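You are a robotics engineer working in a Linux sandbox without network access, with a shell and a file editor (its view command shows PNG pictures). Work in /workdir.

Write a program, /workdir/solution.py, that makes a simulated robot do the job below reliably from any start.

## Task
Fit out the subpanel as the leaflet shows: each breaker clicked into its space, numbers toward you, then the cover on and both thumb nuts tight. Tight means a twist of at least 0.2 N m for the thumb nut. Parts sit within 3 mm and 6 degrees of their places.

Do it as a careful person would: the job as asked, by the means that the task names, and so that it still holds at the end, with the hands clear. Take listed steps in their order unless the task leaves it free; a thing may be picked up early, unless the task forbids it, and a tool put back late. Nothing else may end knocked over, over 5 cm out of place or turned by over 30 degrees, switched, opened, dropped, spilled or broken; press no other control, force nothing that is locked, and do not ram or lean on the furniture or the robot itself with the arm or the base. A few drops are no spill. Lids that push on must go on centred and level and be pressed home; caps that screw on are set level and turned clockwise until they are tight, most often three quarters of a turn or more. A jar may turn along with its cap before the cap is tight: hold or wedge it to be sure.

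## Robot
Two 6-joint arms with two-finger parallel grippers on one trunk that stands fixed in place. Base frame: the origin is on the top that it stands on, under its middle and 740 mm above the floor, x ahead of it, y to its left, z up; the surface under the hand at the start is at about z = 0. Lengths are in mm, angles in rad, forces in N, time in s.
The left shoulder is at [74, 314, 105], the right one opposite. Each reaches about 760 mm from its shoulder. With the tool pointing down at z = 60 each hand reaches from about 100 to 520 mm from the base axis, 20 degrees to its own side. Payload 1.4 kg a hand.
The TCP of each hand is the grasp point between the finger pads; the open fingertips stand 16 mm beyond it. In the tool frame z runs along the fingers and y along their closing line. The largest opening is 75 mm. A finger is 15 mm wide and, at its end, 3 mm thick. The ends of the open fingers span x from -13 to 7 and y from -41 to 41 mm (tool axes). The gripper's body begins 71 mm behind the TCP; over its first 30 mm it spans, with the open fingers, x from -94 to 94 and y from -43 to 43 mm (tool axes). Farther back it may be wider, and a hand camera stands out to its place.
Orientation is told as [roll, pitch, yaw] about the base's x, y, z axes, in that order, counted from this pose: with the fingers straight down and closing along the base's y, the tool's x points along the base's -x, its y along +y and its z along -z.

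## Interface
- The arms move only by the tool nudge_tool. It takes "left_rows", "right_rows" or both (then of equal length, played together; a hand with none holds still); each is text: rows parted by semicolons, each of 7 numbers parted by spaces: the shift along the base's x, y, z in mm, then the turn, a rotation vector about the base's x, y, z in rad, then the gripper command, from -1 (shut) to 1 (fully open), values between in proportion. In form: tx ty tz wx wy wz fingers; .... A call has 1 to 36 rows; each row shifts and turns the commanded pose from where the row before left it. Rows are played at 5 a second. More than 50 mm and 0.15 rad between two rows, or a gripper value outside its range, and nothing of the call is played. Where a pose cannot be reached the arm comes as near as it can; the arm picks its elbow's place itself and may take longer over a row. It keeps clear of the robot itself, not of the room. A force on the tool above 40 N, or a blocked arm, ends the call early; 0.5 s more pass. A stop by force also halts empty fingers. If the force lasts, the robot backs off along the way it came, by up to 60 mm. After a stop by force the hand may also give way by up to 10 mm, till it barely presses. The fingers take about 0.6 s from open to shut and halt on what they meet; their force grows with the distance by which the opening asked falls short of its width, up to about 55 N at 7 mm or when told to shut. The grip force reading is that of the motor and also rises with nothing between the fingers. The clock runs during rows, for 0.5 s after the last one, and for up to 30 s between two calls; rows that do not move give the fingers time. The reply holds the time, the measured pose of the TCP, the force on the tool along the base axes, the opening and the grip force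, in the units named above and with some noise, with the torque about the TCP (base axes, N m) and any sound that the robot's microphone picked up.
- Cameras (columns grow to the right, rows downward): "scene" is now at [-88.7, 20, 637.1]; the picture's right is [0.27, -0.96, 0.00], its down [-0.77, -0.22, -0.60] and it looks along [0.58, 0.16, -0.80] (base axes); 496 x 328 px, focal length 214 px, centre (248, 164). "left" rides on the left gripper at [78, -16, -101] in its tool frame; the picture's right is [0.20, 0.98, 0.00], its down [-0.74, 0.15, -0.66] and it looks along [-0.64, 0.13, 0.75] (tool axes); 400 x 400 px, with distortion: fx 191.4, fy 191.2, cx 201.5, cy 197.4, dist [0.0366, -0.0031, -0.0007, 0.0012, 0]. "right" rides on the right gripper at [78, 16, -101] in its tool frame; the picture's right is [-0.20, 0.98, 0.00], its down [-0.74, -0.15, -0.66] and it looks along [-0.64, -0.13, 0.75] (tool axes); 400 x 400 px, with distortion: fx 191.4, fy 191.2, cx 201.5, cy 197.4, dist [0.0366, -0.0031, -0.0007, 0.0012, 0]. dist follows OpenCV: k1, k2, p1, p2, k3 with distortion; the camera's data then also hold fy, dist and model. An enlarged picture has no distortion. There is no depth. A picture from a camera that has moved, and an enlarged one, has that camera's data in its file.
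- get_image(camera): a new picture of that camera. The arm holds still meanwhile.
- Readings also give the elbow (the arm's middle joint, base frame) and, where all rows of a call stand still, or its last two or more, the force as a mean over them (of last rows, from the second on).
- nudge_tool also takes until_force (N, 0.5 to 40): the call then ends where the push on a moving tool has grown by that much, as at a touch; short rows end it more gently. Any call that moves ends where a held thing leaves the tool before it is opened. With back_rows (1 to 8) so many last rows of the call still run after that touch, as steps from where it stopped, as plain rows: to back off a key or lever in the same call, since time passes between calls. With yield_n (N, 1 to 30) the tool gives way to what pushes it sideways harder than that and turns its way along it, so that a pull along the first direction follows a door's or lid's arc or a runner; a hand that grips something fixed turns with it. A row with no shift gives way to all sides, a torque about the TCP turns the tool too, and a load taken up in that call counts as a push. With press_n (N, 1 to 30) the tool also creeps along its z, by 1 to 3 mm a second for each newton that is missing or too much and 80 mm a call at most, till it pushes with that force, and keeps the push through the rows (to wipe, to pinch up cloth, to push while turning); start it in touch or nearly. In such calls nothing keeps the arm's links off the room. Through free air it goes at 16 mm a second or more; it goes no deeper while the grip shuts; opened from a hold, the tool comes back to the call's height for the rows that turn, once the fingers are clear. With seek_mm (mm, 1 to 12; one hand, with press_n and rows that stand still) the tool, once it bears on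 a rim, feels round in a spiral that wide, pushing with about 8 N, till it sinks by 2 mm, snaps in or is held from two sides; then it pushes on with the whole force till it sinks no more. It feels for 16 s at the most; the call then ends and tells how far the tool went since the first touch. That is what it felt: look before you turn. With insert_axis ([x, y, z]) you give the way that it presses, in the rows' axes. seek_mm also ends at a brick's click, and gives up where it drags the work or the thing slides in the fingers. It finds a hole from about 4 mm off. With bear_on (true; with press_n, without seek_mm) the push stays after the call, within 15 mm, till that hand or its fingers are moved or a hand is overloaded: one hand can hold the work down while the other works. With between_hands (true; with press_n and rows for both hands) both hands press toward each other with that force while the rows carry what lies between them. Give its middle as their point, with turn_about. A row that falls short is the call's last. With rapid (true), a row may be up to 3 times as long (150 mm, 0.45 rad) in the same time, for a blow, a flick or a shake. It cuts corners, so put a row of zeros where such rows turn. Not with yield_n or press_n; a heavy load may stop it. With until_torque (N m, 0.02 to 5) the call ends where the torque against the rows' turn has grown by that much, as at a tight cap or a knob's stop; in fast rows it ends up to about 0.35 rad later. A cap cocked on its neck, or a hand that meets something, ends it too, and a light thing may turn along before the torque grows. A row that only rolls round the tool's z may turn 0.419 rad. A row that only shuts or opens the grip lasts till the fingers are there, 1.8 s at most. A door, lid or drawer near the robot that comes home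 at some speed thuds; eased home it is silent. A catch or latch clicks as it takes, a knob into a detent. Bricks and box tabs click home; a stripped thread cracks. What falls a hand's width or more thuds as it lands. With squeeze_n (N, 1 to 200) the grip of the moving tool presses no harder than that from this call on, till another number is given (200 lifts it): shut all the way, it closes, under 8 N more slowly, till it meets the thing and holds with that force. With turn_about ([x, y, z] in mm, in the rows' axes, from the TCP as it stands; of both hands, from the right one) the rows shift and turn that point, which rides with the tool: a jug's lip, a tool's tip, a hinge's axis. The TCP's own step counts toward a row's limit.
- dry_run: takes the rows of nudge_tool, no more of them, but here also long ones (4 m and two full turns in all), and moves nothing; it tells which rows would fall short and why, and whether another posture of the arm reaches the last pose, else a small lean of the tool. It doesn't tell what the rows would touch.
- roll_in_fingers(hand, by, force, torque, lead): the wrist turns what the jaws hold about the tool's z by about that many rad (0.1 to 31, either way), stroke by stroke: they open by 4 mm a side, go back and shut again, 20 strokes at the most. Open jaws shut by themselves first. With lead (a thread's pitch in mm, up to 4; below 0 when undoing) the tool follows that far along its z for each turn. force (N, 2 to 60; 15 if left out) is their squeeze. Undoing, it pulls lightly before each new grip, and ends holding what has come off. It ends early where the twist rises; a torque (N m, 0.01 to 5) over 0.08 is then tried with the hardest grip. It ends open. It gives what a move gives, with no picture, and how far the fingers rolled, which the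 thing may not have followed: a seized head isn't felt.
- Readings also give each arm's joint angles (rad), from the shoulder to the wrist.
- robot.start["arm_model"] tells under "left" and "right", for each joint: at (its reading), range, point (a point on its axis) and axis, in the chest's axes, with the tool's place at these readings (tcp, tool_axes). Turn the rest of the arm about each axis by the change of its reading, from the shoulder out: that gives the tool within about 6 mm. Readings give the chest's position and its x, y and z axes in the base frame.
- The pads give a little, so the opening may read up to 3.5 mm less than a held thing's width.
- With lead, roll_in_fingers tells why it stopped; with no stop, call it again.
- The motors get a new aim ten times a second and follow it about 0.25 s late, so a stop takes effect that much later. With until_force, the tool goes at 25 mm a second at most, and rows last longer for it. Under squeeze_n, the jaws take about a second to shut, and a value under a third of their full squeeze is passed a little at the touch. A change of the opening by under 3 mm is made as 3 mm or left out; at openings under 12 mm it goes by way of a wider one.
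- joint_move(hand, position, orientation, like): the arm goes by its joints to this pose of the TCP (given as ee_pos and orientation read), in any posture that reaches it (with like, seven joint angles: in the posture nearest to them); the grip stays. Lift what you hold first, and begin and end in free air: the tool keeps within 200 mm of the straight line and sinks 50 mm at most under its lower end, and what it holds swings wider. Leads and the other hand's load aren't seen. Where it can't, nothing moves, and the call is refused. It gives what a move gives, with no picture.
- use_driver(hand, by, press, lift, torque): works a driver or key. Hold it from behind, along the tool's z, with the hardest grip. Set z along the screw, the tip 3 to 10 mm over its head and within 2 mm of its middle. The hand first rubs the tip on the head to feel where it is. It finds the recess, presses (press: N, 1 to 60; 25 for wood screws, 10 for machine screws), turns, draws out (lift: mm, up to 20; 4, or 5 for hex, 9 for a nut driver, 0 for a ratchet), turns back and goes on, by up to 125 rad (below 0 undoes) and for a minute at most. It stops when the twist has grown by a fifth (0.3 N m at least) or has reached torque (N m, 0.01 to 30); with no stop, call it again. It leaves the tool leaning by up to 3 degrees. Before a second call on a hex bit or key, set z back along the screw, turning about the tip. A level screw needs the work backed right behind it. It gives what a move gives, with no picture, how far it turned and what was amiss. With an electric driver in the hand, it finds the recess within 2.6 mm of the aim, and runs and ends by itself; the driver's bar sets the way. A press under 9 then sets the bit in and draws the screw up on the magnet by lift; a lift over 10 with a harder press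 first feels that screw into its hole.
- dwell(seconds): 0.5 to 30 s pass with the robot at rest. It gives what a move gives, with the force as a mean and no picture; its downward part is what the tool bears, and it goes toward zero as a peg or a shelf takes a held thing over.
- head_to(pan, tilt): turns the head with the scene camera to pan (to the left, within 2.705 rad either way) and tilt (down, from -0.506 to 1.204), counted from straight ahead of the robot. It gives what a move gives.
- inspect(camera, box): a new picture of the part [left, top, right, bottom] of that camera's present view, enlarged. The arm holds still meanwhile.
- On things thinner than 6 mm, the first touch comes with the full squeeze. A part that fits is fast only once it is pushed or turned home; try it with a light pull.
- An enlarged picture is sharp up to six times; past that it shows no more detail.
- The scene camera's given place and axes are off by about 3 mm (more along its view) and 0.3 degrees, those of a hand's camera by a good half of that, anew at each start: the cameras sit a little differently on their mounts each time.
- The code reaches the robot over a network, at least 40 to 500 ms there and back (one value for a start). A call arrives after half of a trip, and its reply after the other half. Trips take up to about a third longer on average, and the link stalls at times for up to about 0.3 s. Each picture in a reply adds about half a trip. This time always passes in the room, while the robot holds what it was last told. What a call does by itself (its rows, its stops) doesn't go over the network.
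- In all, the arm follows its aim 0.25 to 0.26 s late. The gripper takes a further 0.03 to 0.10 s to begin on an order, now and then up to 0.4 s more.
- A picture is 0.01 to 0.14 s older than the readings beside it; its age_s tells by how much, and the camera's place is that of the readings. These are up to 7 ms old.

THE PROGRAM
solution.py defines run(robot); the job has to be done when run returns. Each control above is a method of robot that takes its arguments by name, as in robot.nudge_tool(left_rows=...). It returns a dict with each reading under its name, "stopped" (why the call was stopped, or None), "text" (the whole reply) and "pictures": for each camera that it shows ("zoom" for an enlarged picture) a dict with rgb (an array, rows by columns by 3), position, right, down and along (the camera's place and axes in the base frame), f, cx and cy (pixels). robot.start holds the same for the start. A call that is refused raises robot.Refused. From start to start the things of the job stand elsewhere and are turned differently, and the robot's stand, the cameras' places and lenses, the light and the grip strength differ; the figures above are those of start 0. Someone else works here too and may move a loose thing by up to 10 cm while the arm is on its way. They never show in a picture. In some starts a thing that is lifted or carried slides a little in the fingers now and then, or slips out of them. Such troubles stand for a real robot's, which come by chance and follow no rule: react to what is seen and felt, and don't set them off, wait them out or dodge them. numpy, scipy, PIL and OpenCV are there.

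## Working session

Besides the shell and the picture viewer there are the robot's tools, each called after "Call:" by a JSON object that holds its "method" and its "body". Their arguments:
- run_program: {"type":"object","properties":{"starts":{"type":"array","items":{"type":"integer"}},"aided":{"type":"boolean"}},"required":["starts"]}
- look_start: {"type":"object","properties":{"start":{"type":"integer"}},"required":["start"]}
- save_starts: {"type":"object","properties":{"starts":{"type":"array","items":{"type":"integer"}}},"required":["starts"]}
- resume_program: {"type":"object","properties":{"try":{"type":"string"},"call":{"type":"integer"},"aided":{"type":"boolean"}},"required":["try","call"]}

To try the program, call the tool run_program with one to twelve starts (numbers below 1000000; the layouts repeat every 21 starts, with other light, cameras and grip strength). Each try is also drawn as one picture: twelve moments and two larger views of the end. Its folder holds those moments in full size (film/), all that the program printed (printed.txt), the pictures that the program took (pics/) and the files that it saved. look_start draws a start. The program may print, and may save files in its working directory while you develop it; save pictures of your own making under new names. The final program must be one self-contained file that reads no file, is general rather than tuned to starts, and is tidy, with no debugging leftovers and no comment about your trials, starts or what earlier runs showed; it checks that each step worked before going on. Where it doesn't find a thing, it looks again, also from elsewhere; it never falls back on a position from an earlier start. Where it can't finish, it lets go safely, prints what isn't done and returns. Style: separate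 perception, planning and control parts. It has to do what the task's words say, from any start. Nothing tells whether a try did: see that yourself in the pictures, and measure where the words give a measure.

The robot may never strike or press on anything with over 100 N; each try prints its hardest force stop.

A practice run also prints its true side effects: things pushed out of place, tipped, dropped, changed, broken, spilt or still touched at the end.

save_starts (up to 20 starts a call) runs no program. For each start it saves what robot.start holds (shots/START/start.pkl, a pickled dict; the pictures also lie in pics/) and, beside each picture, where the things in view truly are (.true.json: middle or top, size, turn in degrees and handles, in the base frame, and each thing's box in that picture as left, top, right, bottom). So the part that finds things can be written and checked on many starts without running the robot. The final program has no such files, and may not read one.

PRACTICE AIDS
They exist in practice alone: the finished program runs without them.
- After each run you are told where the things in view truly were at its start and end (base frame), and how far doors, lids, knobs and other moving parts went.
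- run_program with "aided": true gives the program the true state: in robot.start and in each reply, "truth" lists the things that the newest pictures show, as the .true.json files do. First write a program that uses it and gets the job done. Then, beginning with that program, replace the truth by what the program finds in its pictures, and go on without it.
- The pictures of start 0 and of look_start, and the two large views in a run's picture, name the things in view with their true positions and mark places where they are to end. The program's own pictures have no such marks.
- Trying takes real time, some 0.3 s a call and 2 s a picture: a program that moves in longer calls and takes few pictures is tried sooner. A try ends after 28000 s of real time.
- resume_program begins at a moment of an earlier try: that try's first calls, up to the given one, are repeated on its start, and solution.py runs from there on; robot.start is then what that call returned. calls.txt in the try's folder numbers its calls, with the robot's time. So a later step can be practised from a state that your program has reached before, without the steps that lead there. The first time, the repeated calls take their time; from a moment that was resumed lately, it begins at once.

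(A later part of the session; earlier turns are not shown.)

```bash
cd /workdir && ls runs/027_start17/pics | grep -v json | head -12 | tr '\n' ' '; echo; grep -n "started\|^nut \|stroke 0\|stroke 1 " runs/023_start5/printed.txt | head -8; ls runs/023_start5/*.pkl | grep nut; ls runs/023_start5/pics | grep -v json | tail -32 | tr '\n' ' '; echo;  ls runs/023_start17/pics | grep -v json | tail -22 | tr '\n' ' '; grep -B12 "started" runs/023_start17/printed.txt | cut -c1-120
```

```text
1016_zoom.png 1048_zoom.png 1080_zoom.png 1114_zoom.png 1146_zoom.png 1178_zoom.png 1209_zoom.png 1241_zoom.png 1272_zoom.png 1312_zoom.png 1338_zoom.png 1361_zoom.png 
265:  started [-0.7 -1.7 -2.7] 31
266:nut 0.82 240 [-1.2 -0.6 -2.1 -0.4  0.1 -0. ]
267:  stroke 0 3.5 False 23.9 [-1.7 -0.9 13.4]
268:  stroke 1 6.9 False 24.7 [-1.3 -1.  12.5]
270:nut 0.81 234 [-1.1 -0.9 -2.3 -0.5  0.1 -0. ]
274:nut 0.86 227 [-1.8 -1.2 -2.5 -0.5  0.3  0. ]
278:nut 0.8 224 [-2.8 -1.5 -2.1 -0.4  0.3 -0. ]
283:nut 0.79 235 [-1.5 -1.3 -2.2 -0.6  0.1 -0. ]
runs/023_start5/state_nut_in_hand_418.pkl
runs/023_start5/state_nut_in_hand_542.pkl
runs/023_start5/state_nut_started_434.pkl
runs/023_start5/state_nut_started_552.pkl
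424_left.png 425_left.png 428_left.png 429_left.png 441_left.png 443_left.png 449_left.png 454_left.png 458_zoom.png 459_left.png 467_zoom.png 470_left.png 474_left.png 475_zoom.png 487_zoom.png 511_zoom.png 531_zoom.png 551_zoom.png 578_zoom.png 583_zoom.png 584_left.png 586_zoom.png 587_left.png 598_zoom.png 600_left.png 602_left.png 603_zoom.png 611_zoom.png 637_zoom.png 661_zoom.png 685_zoom.png 717_zoom.png 
382_right.png 387_right.png 390_zoom.png 391_right.png 393_zoom.png 394_right.png 406_zoom.png 408_right.png 412_right.png 413_zoom.png 425_zoom.png 437_zoom.png 444_zoom.png 456_zoom.png 463_zoom.png 474_zoom.png 481_zoom.png 492_zoom.png 499_zoom.png 512_zoom.png 519_zoom.png 530_zoom.png grasp nut [-0.3 -0.2 -2.3] [ 9.6 -3.3  0.9]
lifted 23.9 [ 8.3 -2.7  2.2] lag [  7.  -45.3  57.6 -31.6   9.3  10. ]
in hand 0.89 171 [-1.4  0.9 -0.2 -0.7  0.6  1.3]
  off [ 1.2 -1.4  2.1]
panel 0.75 467 [-0.8  0.7 -1.1  0.   0.3  0.3]
in hand 0.94 45 [-0.1  0.1  0.2 -0.4  0.1  0. ]
panel 0.75 427 [-1.8  0.5 -0.8 -0.1  0.5  0.3]
in hand 0.93 45 [ 0.  -0.1  0.  -0.3  0.   0. ]
  aligned [ 0.7 -0.9 -1.1 -0.2  0.3  0. ]
in hand 0.89 173 [ 0.1  0.1 -0.2  0.6 -0.1  0.1]
stud 0.8 57 [-0.1  0.3  0.  -0.   0.   0. ]
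  down [-1.9  0.5  6.5 -0.2 -0.8  0.1] [ 2.2 -0.8  7.1]
  started [ 0.  -0.9 -2.8] 32
```

```bash
cd /workdir; ls; wc -l src/*.py
```

```text
allm.pkl
ba.py
build.sh
cal.py
dev.py
edit.py
exp.py
exp0.py
kin0.py
mont.py
pics
pm.py
pp.pkl
probe_res.pkl
runs
shots
sol_023.py
solution.py
src
src_023
start0
t1.py
t2.py
t3.py
t4.py
t5.py
t6.py
t7.py
t8.py
t9.py
   204 src/arm.py
    52 src/cam.py
     8 src/dbg.py
   168 src/eyes.py
   189 src/find.py
   272 src/fit.py
    49 src/harness.py
   549 src/job.py
   117 src/kin.py
   108 src/models.py
   348 src/plan.py
  2064 total
```

```bash
cd /workdir; cat src/job.py
```

```text
from functools import partial
SPACES = [("green", 1.5), ("red", 3), ("blue", 4), ("white", 5), ("red", 6), ("yellow", 7), ("blue", 8)]
WEIGHTS = {"cover": 3.0, "nut": 0.3, "green": 1.5}


class Trouble(Exception):
    """A step went wrong in a way that a fresh look and another attempt may mend."""


def raised(T, height):
    return pose(None, UP * height) @ T


class Hand:
    """Takes, carries and puts down things with the working arm."""

    def __init__(self, arm, eyes, planner):
        self.arm, self.eyes, self.planner = arm, eyes, planner
        self.thing, self.grip, self.held, self.origin, self.lost = None, None, None, None, None

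    def follow(self, path, **options):
        if path is None:
            raise Trouble("no way for the arm")
        arrived = self.arm.follow(path, **options)
        if self.thing is not None:
            self.thing.T = self.arm.pose() @ self.held
            if self.arm.gap < 0.5 * self.grip.width:
                self.lost = self.thing
                self.eyes.things.remove(self.thing)
                self.let_go()
                raise Trouble("it slipped out of the fingers")
        if not arrived:
            raise Trouble("the arm was stopped")

    def go(self, T, speed=35.0):
        """Go to a tool pose round everything that is in the way, leaning if the reach demands it."""
        arm, goal = self.arm, self.planner.reach(T)
        load = None if self.thing is None else (self.thing.kind, self.held)
        ways = (self.planner.route(arm.q, goal, max(arm.gap, arm.opening), load, [self.thing], room)
                for room in ((22, 10) if goal is not None else ()))
        arm.drag += 0.5 * (Arm.DRAG - arm.drag)
        self.follow(next((way for way in ways if way is not None), None), speed=speed)

    def slide(self, T, speed=10.0, **options):
        """Go straight to a tool pose."""
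        self.follow(None if T is None else self.arm.line(T), speed=speed, **options)

    def rise(self, height=55.0):
        """Go straight up as far as the reach allows, then on by leaning."""
        start = self.arm.pose()
        for first in (height, 25.0, 12.0, 0.0):
            path, top = self.arm.line(raised(start, first)), self.planner.above(start, height)
            if path is not None:
                return self.follow(path + ([] if top is None or first == height else [self.arm.solve(top)[0]]), speed=12)

    def let_go(self, wider=16.0):
        """Ease off and open the fingers."""
        arm = self.arm
        self.thing = arm.load = None
        arm.follow([arm.q], rest=0)
        arm.open_to(min(max(arm.gap + wider, 38), FULL_GAP), 2)

    def approach(self, thing, tool):
        """Look at a thing from above the pose in which the tool is to meet it. Gives its pose as seen."""
        self.go(self.planner.above(tool, 55))
        seen = self.eyes.look_at(thing)
        if seen is None:
            raise Trouble(f"the {thing.kind} is no longer where it was")
        return seen

    def grasp(self, thing, grip, seen):
        arm, tool = self.arm, seen @ grip.T
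        near = raised(tool, 28) if arm.line(raised(tool, 28)) else self.planner.above(tool, 28)
        self.slide(near, speed=15)
        arm.settle(near, PAD, tolerance=1.5, tries=2)
        self.slide(raised(tool, 4), speed=8)
        arm.settle(raised(tool, 4), PAD, tolerance=1.1, tries=3)
        for _ in range(2):
            self.slide(tool, speed=5)
            miss = apply(tool, PAD) - apply(arm.pose(), PAD)
            print("grasp", thing.kind, miss, arm.force)  #D
            if miss[2] > -4:
                break
        else:
            raise Trouble("the fingers came down on something")
        self.origin = rested(thing.kind, seen)
        self.close(thing, grip, seen)
        self.rise(40)
        print("lifted", arm.gap, arm.force, 'lag', (arm.command - arm.motor - arm.sag(arm.q)) * 1000)  #D
        self.see_load(spread(2, 2) if grip.steady else spread(3, [4, 4, 12]))

    def close(self, thing, grip, seen):
        """Shut the fingers on a thing that lies at the pose seen."""
        arm = self.arm
        arm.open_to(0, 2)
        if abs(arm.gap - grip.width) > (3.5 if grip.steady else 9):
            print("gap", arm.gap)  #D
            arm.open_to(grip.opening)
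            raise Trouble("the grip missed")
        held = inv(arm.pose()) @ seen @ grip.T @ inv(grip.held)
        held[1, 3] = inv(grip.held)[1, 3]
        self.thing, self.grip, self.held = thing, grip, held
        arm.load = WEIGHTS.get(thing.kind, 0.8), apply(held, [0, 0, 10])

    def holds_well(self):
        """Whether the thing still lies in the fingers about as it was meant to."""
        off = apply(inv(self.held), PAD) - apply(self.grip.held, PAD)
        print("  off", off, dg(twist_between(self.grip.held, inv(self.held)))[3:])  #D
        turned = np.linalg.norm(twist_between(self.grip.held, inv(self.held))[3:])
        return self.thing.kind == "nut" or turned < 0.3 and (self.thing.kind == "cover" or off[0] > -3.5 and off[2] < 7)

    def lower(self, seat, beyond):
        """Lower the held thing gently onto a seat. Gives how far off the seat it came to rest."""
        self.slide(raised(seat, -beyond) @ inv(self.held), speed=6)
        miss = twist_between(seat, self.thing.T)
        print("  down", dg(miss), self.arm.force)  #D
        return miss

    def press_home(self, seat, grip, aside, latched):
        """Press a breaker down by its shoulders, so far aside of its middle, until so many breakers are latched.
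        It takes only when it stands straight, so the last pushes rock it."""
        arm = self.arm
        tip = np.array([np.clip(-1 - 60 * grip.T[2, 0], -7, 5), 0, 17.5])
        tool = seat @ pose(None, (aside - apply(grip.T, tip)[0], 0, 0)) @ grip.T
        self.slide(raised(tool, 3), speed=5)
        arm.settle(raised(tool, 3), tip, tolerance=1.2, tries=2)
        self.slide(raised(tool, -3), speed=5)
        for down, across in ((15, -0.5), (21, -0.5), (27, -0.5), (29, -3), (29, 3), (33, 0), (33, -5), (33, 5)):
            if arm.snaps - arm.pops < latched or down == 15:
                arm.press(seat[:3, :3] @ [across, 0, -down], tip, 3)
                print("  press", down, across, apply(inv(seat) @ arm.pose(), tip), arm.force)  #D
        for down in (10, 0):
            arm.press(-down * UP, tip, 2)

    def twist(self, path, torque, push):
        """Turn the gripped nut along a stroke. Gives whether it stood firm against this torque three times running."""
        arm, firm, slow = self.arm, 0, True
        for _ in range(12):
            start = arm.q[5]
            ahead = [q for q in path if q[5] < start - 0.03]
            if len(ahead) < 3 or arm.gap < 20 or firm == 3:
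                break
            arm.follow(ahead[:3] if slow else ahead, speed=7 if slow else 15, rest=0,
                       until_torque=torque if slow else 0.2, push=(-push * UP, PAD))
            slow = "torque" in arm.halt
            firm = firm + 1 if slow and start - arm.q[5] < 0.15 else 0
        return firm == 3

    def tighten(self, nut, seat):
        """Turn a nut clockwise, stroke by stroke, until it is down on its seat and stands firm."""
        arm, planner = self.arm, self.planner
        grip, turns = max(((grip, planner.stroke(nut, seat, grip.T, 44)) for grip in TWISTING), key=lambda way: len(way[1]) // 4)
        if len(turns) < 8:
            raise Trouble("the nut can't be turned from here")
        if np.linalg.norm(apply(arm.pose(), PAD) - apply(seat @ grip.T, PAD)) > 15:
            arm.open_to(44, 1)
            self.go(planner.above(turns[-1] @ grip.T, 30))
        at, turned, firm, jams = seat, 0.0, False, 0
        height = nut.T[2, 3] - seat[2, 3]

        def stroke():
            return [arm.solve(pose(None, (at[:3, 3] - seat[:3, 3]) * [1, 1, 0]) @ T @ grip.T)[0] for T in turns]

        def grasp_at(q):
            arm.settle(arm.pose(q), PAD, tolerance=2.0, tries=2)
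            arm.open_to(0, 2)
            return abs(arm.gap - grip.width) < 3.5

        for count in range(int(75 / (0.1 * len(turns)))):
            self.follow([q for q in stroke()[::-1] if q[5] > arm.q[5]] or stroke()[:1])
            if count % 3 == 0 or firm:
                at = self.eyes.look_at_nut(nut, raised(seat, max(height - turned / (2 * np.pi), 0)))
                if at is None:
                    self.eyes.things.remove(nut)
                    raise Trouble("the nut isn't on its stud")
            if firm and at[2, 3] < seat[2, 3] + 2.5:
                nut.T = seat
                return self.rise(45)
            if firm:
                print("  jammed")  #D
                jams, firm = jams + 1, False
                if jams > 3:
                    raise Trouble("the nut jams above its seat")
                while turned > -2:
                    self.follow(stroke())
                    if grasp_at(stroke()[-1]):
                        arm.follow(stroke()[::-1], speed=15, push=(2 * UP, PAD))
                    print("  undone", arm.gap, apply(inv(seat) @ arm.pose(), PAD))  #D
                    turned -= 0.1 * len(turns)
                    self.let_go(44 - arm.gap)
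                turned, height = 0.0, THREAD_Z - TIGHT_Z
            if grasp_at(stroke()[0]):
                start = arm.q[5]
                firm = self.twist(stroke(), 0.33 if turned < 45 else 0.24, 3.0 * (turned < 4))
                turned += start - arm.q[5]
                print("  stroke", count, "%.1f" % turned, firm, arm.gap, apply(inv(seat) @ arm.pose(), PAD))  #D
            self.let_go(44 - arm.gap)
        raise Trouble("the nut doesn't come tight")

    def see_load(self, cov, view=None):
        """Measure how the thing lies in the fingers."""
        view = view or self.eyes.view_of(self.thing)
        around = carried(cov, inv(pose(None, apply(inv(self.held), PAD))))
        held = self.eyes.in_hand(view, self.thing, self.held, around)
        if held is None:
            held = self.eyes.in_hand(view, self.thing, self.held, 9 * around)
        if held is not None:
            self.held = held
        self.thing.T = self.arm.pose() @ self.held

    def put_down(self, spot):
        arm, thing = self.arm, self.thing
        self.go(self.planner.above(spot @ inv(self.held), 25))
        self.see_load(spread(1.5, 2))
        tool = spot @ inv(self.held)
        self.slide(raised(tool, 8))
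        arm.settle(raised(tool, 8), self.held[:3, 3], tolerance=2, tries=2)
        self.slide(raised(tool, -4), speed=5)
        thing.T, thing.doubt, thing.failed = rested(thing.kind, thing.T), 4.0, []
        self.let_go()
        self.rise()

    def drag(self, cover):
        """Draw the cover nearer with the fingertips."""
        arm, plan = self.arm, self.planner.drag_for(cover)
        if plan is not None:
            arm.open_to(0, 1)
            seen = self.approach(cover, plan[0])
            plan = self.planner.drag_for(cover)
        if plan is None:
            raise Trouble("the cover is out of reach")
        tool, shift = plan
        tip = FINGERTIP[(FINGERTIP @ tool[2, :3]).argmin()]
        print("drag", apply(inv(cover.T) @ tool, tip), shift, np.arccos(-tool[2, 2]))  #D
        self.go(raised(tool, 14))
        arm.settle(raised(tool, 10), tip, tolerance=2.5, tries=2)
        self.slide(raised(tool, -3), speed=5)
        start, way = arm.pose(), unit(shift)
        arm.press(-6 * UP, tip)
        self.follow(arm.line(pose(None, shift) @ start, start), speed=9, push=(4 * way - 9 * UP, tip))
        went = np.linalg.norm(arm.pose()[:2, 3] - start[:2, 3])
        print("  dragged", went, arm.force)  #D
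        cover.T, cover.doubt = dragged(cover.T, apply(inv(cover.T) @ start, tip)[:2], way[:2], 0.93 * went, 0.9)[-1], 16.0
        self.follow([arm.q], rest=0)
        self.rise(70)
        if self.eyes.look_at(cover) is None:
            raise Trouble("the cover didn't follow the fingers")

    def put_away(self):
        """Put the held thing down wherever there is room for it."""
        thing, holds = self.thing, [(self.grip, inv(self.held))]
        for rest in RESTS[thing.kind]:
            grips = (GRIPS if upright(rest) else TOPPLED_GRIPS)[thing.kind][:24]
            found = self.planner.spot_for(thing, holds, grips, yaw_of(self.origin), rest=rest)
            if found is not None:
                return self.put_down(found[1])
        self.put_down(self.origin)

    def choose(self, thing, goal):
        """The next move toward holding a thing, stretching the arm only if nothing else will do. None: drag it."""
        for self.arm.least_bend in (Arm.EASY_BEND, Arm.STRETCHED):
            move = self.planner.next_move(thing, goal)
            if move is not None or thing.kind == "cover" and self.planner.drag_for(thing) is not None:
                return move
        for other in self.eyes.things:
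            other.failed = []
        raise Trouble(f"the {thing.kind} is out of reach")

    def take(self, thing, goal):
        """Get a thing into a grip with which it can be set at its goal, moving it or its neighbours first if need be."""
        planner, looked, seen = self.planner, None, None
        for _ in range(16):
            if thing not in self.eyes.things:
                raise Trouble(f"the {thing.kind} is no longer where it was")
            move = self.choose(thing, goal)
            if move is None:
                self.drag(thing)
                continue
            item, grip, spot = move
            tool = item.T @ grip.T
            print("move", item.kind, desc(grip), None if spot is None else spot[:3, 3], "!" * (self.arm.least_bend < 0.1))  #D
            offset = twist_between(planner.above(tool, 55), self.arm.pose())
            if self.arm.opening != grip.opening:
                self.arm.open_to(grip.opening, 1)
            item.failed.append(grip)
            if looked is not item or np.linalg.norm(offset[:3]) > 20 or np.linalg.norm(offset[3:]) > 0.25:
                looked, seen = item, self.approach(item, tool)
                item.failed.pop()
                continue
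            self.grasp(item, grip, seen)
            if spot is None and self.holds_well():
                return
            spot, looked = self.origin if spot is None else spot, None
            if planner.allows(spot @ inv(self.held), grip.opening, planner.obstacles([item])):
                self.put_down(spot)
            else:
                self.put_away()
        raise Trouble(f"no good grip on the {thing.kind}")


class Job:
    """The steps of the leaflet, each checked before the next."""

    def __init__(self, robot):
        self.robot, self.arms = robot, [Arm(robot, side) for side in ("left", "right")]
        self.eyes = Eyes(robot, self.arms)
        self.hand, self.planner, self.done = None, None, 0

    @property
    def arm(self):
        return self.arms[0]

    @property
    def panel(self):
        return self.eyes.all("panel")[0]

    def prepare(self):
        """Find everything, choose the arm, and teach it its errors over the panel."""
        eyes = self.eyes
        views = eyes.survey()
        if not eyes.all("panel") or not eyes.all("leaflet"):
            raise Trouble("the panel or its leaflet isn't in sight")
        self.arms.sort(key=lambda arm: np.linalg.norm(arm.kin.base - self.panel.T[:3, 3]))
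        self.arms[1].park()
        self.planner = Planner(*self.arms, eyes.things)
        feet = [arm.kin.base[:2] for arm in self.arms]
        self.planner.table = table_outline(views, feet + [np.zeros(2)] + [thing.T[:2, 3] for thing in eyes.things])
        eyes.area = WITHIN_REACH & (self.planner.on_table(GRID) > -30)
        self.hand = Hand(self.arm, eyes, self.planner)
        self.arm.open_to(66, 1)
        for x, lean in ((-30, 0.3), (60, 0.0)):
            tools = [self.panel.T @ flat_pose(0, 0, turn) @ pose(None, (x, 0, 0)) @ Grip(0, lean, 125, 0).T for turn in (0, np.pi)]
            self.hand.go(max(tools, key=lambda T: self.arm.solve(T)[1] + 9 * (self.planner.reach(T) is not None)))
            if eyes.sight_panel(eyes.hand_view()) is None:
                raise Trouble("the hand's camera doesn't see the panel")
        if eyes.missing():
            eyes.survey()

    def look_from_above(self, point):
        """Look round with the hand from over a point of the table, if it can get there."""
        base, out = self.arm.kin.base, (point - self.arm.kin.base) * [1, 1, 0]
        at = base + unit(out) * np.clip(np.linalg.norm(out) - 60, 230, 520) + UP * 170
        tool = pose(rot(UP * np.arctan2(out[1], out[0])) @ TOOL_DOWN, at)
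        q = self.planner.reach(tool)
        if q is not None and self.planner.clearance(q, FULL_GAP, self.planner.obstacles())[0] > 15:
            self.hand.go(tool)
            self.eyes.look_round()

    def search(self, kind):
        """Look for missing things from the head and from places all over the table, until one of this kind is free."""
        eyes, lost = self.eyes, self.hand.lost
        places = apply(self.panel.T, [(x, y, 0) for x in (250, -250, 430, -430, 0) for y in (0, -190, 170)])
        places = [None if lost is None else lost.T[:3, 3], *places[self.planner.on_table(places[:, :2]) > 20]]
        for count, place in enumerate(places):
            if any(not thing.fitted for thing in eyes.all(kind)):
                return
            if place is not None:
                self.look_from_above(place)
            if count % 3 == 0 and kind in eyes.missing():
                eyes.survey()
        raise Trouble(f"no {kind} is in sight")

    def fetch(self, kind, place):
        """Take the nearest loose thing of a kind, to be set at a place in the panel."""
        self.search(kind)
        thing = min((thing for thing in self.eyes.all(kind) if not thing.fitted),
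                    key=lambda thing: np.linalg.norm(thing.T[:3, 3] - self.arm.kin.base))
        self.hand.take(thing, self.panel.T @ place)
        return thing

    def sight(self, points=None):
        """Measure the panel and the held thing in one picture. Gives the panel's pose as the hand sees it."""
        hand = self.hand
        view = self.eyes.hand_view(None if points is None else apply(self.panel.T, points), 10)
        seen = self.eyes.sight_panel(view, hand.thing)
        if seen is None:
            self.eyes.track_panel()
            raise Trouble("the panel isn't where it was")
        if hand.thing is not None:
            hand.see_load(spread(1, 1.2), view)
        return seen

    def align(self, place, points=None, tolerance=0.8):
        """Bring the held thing to a pose over the panel, looking as often as needed. Gives the panel's pose as seen."""
        hand, seen = self.hand, self.sight(points)
        for _ in range(3):
            self.arm.settle(seen @ place @ inv(hand.held), hand.held[:3, 3], tolerance=0.8 * tolerance, tries=5)
            seen = self.sight(points)
            miss = twist_between(seen @ place, self.arm.pose() @ hand.held)
            print("  aligned", dg(miss))  #D
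            if np.abs(miss[:2]).max() < tolerance:
                break
        return seen

    def fit_breaker(self, colour, space):
        hand, arm = self.hand, self.arm
        place = pose(None, ((space - 4.5) * PITCH, 0, SEAT_Z))
        breaker = self.fetch(colour, place)
        aside = pose(None, (min(space - 1.5, 1) * 11, 0, 0))
        hand.go(raised(self.panel.T @ aside @ place, 88) @ inv(hand.held))
        hand.go(raised(self.sight() @ aside @ place, 28) @ inv(hand.held), speed=15)
        region = apply(place, [(x, y, z) for x in (-45, 45) for y in (-66, 66) for z in (0, 80)])
        for _ in range(4):
            seat = self.align(raised(place, 20), region) @ place
            if not hand.holds_well():
                raise Trouble("it has slid in the fingers")
            snaps, pops = arm.snaps, arm.pops
            if hand.lower(seat, 3)[2] < 5:
                grip = hand.grip
                hand.let_go(7)
                hand.press_home(seat, grip, 0 if colour == "green" else -4, snaps - pops + 1)
                if arm.snaps > snaps:
                    break
                hand.slide(raised(seat @ grip.T, 2), speed=5)
                arm.settle(raised(seat @ grip.T, 1), PAD, tolerance=1.0)
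                hand.close(breaker, grip, seat)
            hand.slide(raised(seat, 24) @ inv(hand.held))
        else:
            raise Trouble(f"the {colour} breaker doesn't click into its space")
        breaker.T, breaker.fitted = self.panel.T @ place, True
        hand.rise(45)
        self.press_loose_breakers(grip)

    def press_loose_breakers(self, grip):
        """If a catch was heard to let go, press on the fitted breakers until it takes hold again."""
        hand, arm = self.hand, self.arm
        fitted = sorted((thing for thing in self.eyes.things if thing.fitted and thing.kind in PAINT),
                        key=lambda thing: -apply(inv(self.panel.T), thing.T[:3, 3])[0])
        for breaker in fitted:
            tool = self.planner.above(breaker.T @ grip.T, 35)
            if arm.snaps - arm.pops < len(fitted) and tool is not None:
                hand.go(tool)
                seat = self.sight() @ inv(self.panel.T) @ breaker.T
                arm.settle(raised(seat @ grip.T, 20), PAD, tolerance=1.0)
                hand.press_home(seat, grip, 0, len(fitted))
                hand.rise(45)
        arm.snaps, arm.pops = len(fitted), 0

    def fit_cover(self):
        hand, arm = self.hand, self.arm
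        place = pose(None, (0, 0, RIM_Z))
        cover = self.fetch("cover", place)
        mark(self, "cover_in_hand")  #D
        hand.go(raised(self.panel.T @ place, 45) @ inv(hand.held), speed=20)
        for x, y in ((0, 0), (0, 0), (1.3, 0), (-1.3, 0), (0, 1.3), (0, -1.3)):
            seat = self.align(pose(None, (x, y, 26)) @ place, tolerance=0.7) @ pose(None, (x, y, 0)) @ place
            miss = hand.lower(seat, 5)
            if miss[2] < 6 and np.abs(miss[3:5]).max() < 0.03:
                break
            hand.slide(raised(seat, 28) @ inv(hand.held))
        else:
            raise Trouble("the cover doesn't go over its studs")
        hand.let_go()
        cover.T = self.panel.T @ place
        hand.rise(45)
        cover.fitted = True
        self.sight()

    def start_nut(self, stud):
        """Set a nut on a stud; if it rests on the stud's end, turn it backward till it drops. Gives the nut."""
        hand, arm, eyes = self.hand, self.arm, self.eyes
        nut = self.fetch("nut", flat_pose(*stud, 0, THREAD_Z))
        mark(self, "nut_in_hand")  #D
        hover = self.planner.stroke(nut, self.panel.T @ flat_pose(*stud, 0, STUD_Z + 15), inv(hand.held), 25)
        if not hover:
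            raise Trouble("the stud is out of reach")
        place = flat_pose(*stud, yaw_of(inv(self.panel.T) @ hover[len(hover) // 2]))
        hand.go(raised(self.panel.T @ place, STUD_Z + 28) @ inv(hand.held))
        for x, y in ((0, 0), (0, 0), (1.5, 0), (-1.5, 0), (0, 1.5), (0, -1.5)):
            foot = self.align(raised(place, STUD_Z + 14), tolerance=1.5) @ place
            view = eyes.hand_view(apply(foot, [(0, 0, TIGHT_Z), (0, 0, STUD_Z + 35)]), 12)
            hand.see_load(spread([1, 1, 0.5], 0.7), view)
            foot = eyes.sight_stud(view, foot, nut)
            aim = foot @ pose(None, (x, y, 0))
            arm.settle(raised(aim, STUD_Z + 5) @ inv(hand.held), hand.held[:3, 3], tolerance=0.6, tries=4)
            if hand.lower(raised(aim, THREAD_Z), 0)[2] > 3:
                turns = self.planner.stroke(nut, raised(aim, THREAD_Z), inv(hand.held), 25)[::-1]
                path = [q for q in (arm.solve(T @ inv(hand.held))[0] for T in turns) if q[5] > arm.q[5] + 0.05]
                hand.follow(path or [arm.q], push=(-4 * UP, hand.held[:3, 3]))
            miss = apply(inv(raised(foot, THREAD_Z)), nut.T[:3, 3])
            print("  started", miss)  #D
            if np.linalg.norm(miss[:2]) < 6 and miss[2] < 3:
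                hand.let_go(19)
                nut.T, nut.fitted = self.panel.T @ flat_pose(*stud, 0, THREAD_Z), True
                return nut
            hand.rise(20)
            hand.go(raised(self.panel.T @ place, STUD_Z + 20) @ inv(hand.held))
        raise Trouble("the nut doesn't go onto its stud")

    def fit_nut(self, stud):
        seat = self.panel.T @ flat_pose(*stud, 0, TIGHT_Z)
        on = [nut for nut in self.eyes.all("nut") if nut.fitted and np.linalg.norm(nut.T[:2, 3] - seat[:2, 3]) < 20]
        nut = on[0] if on else self.start_nut(stud)
        mark(self, "nut_started")  #D
        self.hand.tighten(nut, self.panel.T @ flat_pose(*stud, 0, TIGHT_Z))

    def steps(self):
        yield "finding the parts", self.prepare
        for colour, space in SPACES:
            yield f"the {colour} breaker in space {int(space)}", partial(self.fit_breaker, colour, space)
        yield "the cover", self.fit_cover
        for name, stud in zip(("first", "second"), STUDS):
            yield f"the {name} thumb nut", partial(self.fit_nut, stud)

    def recover(self):
        """Get back to an empty hand in free air."""
        for _ in range(3 if self.hand is not None else 0):
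            try:
                self.hand.rise(40)
                if self.hand.thing is not None:
                    self.hand.put_away()
                return
            except (Trouble, self.robot.Refused) as trouble:
                print(f"Trouble with freeing the hand: {trouble}.")

    def attempt(self, name, step):
        """Try a step a few times. Gives whether it worked."""
        for _ in range(7):
            try:
                print("=== %s  t=%.0f" % (name, self.arm.reply["time_s"]))  #D
                step()
                return True
            except (Trouble, self.robot.Refused) as trouble:
                print(f"Trouble with {name}: {trouble}.")
                self.recover()
        return False

    def withdraw(self):
        """Leave the hand open and high above the table."""
        if self.hand is not None:
            try:
                if self.hand.thing is not None:
                    self.hand.slide(raised(self.arm.pose(), -self.hand.thing.T[2, 3]), speed=5, until_force=10)
            except Trouble:
                pass
            self.hand.let_go()
            self.attempt("clearing the hand", lambda: self.hand.rise(90))

    def carry_out(self):
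        steps = list(self.steps())
        while self.done < len(steps) and self.attempt(*steps[self.done]):
            self.done += 1
            mark(self, "step%d" % self.done)  #D
        self.withdraw()
        print("Not done: " + ", ".join(name for name, _ in steps[self.done:]) + "." if steps[self.done:] else "Done.")


def run(robot):
    Job(robot).carry_out()
```

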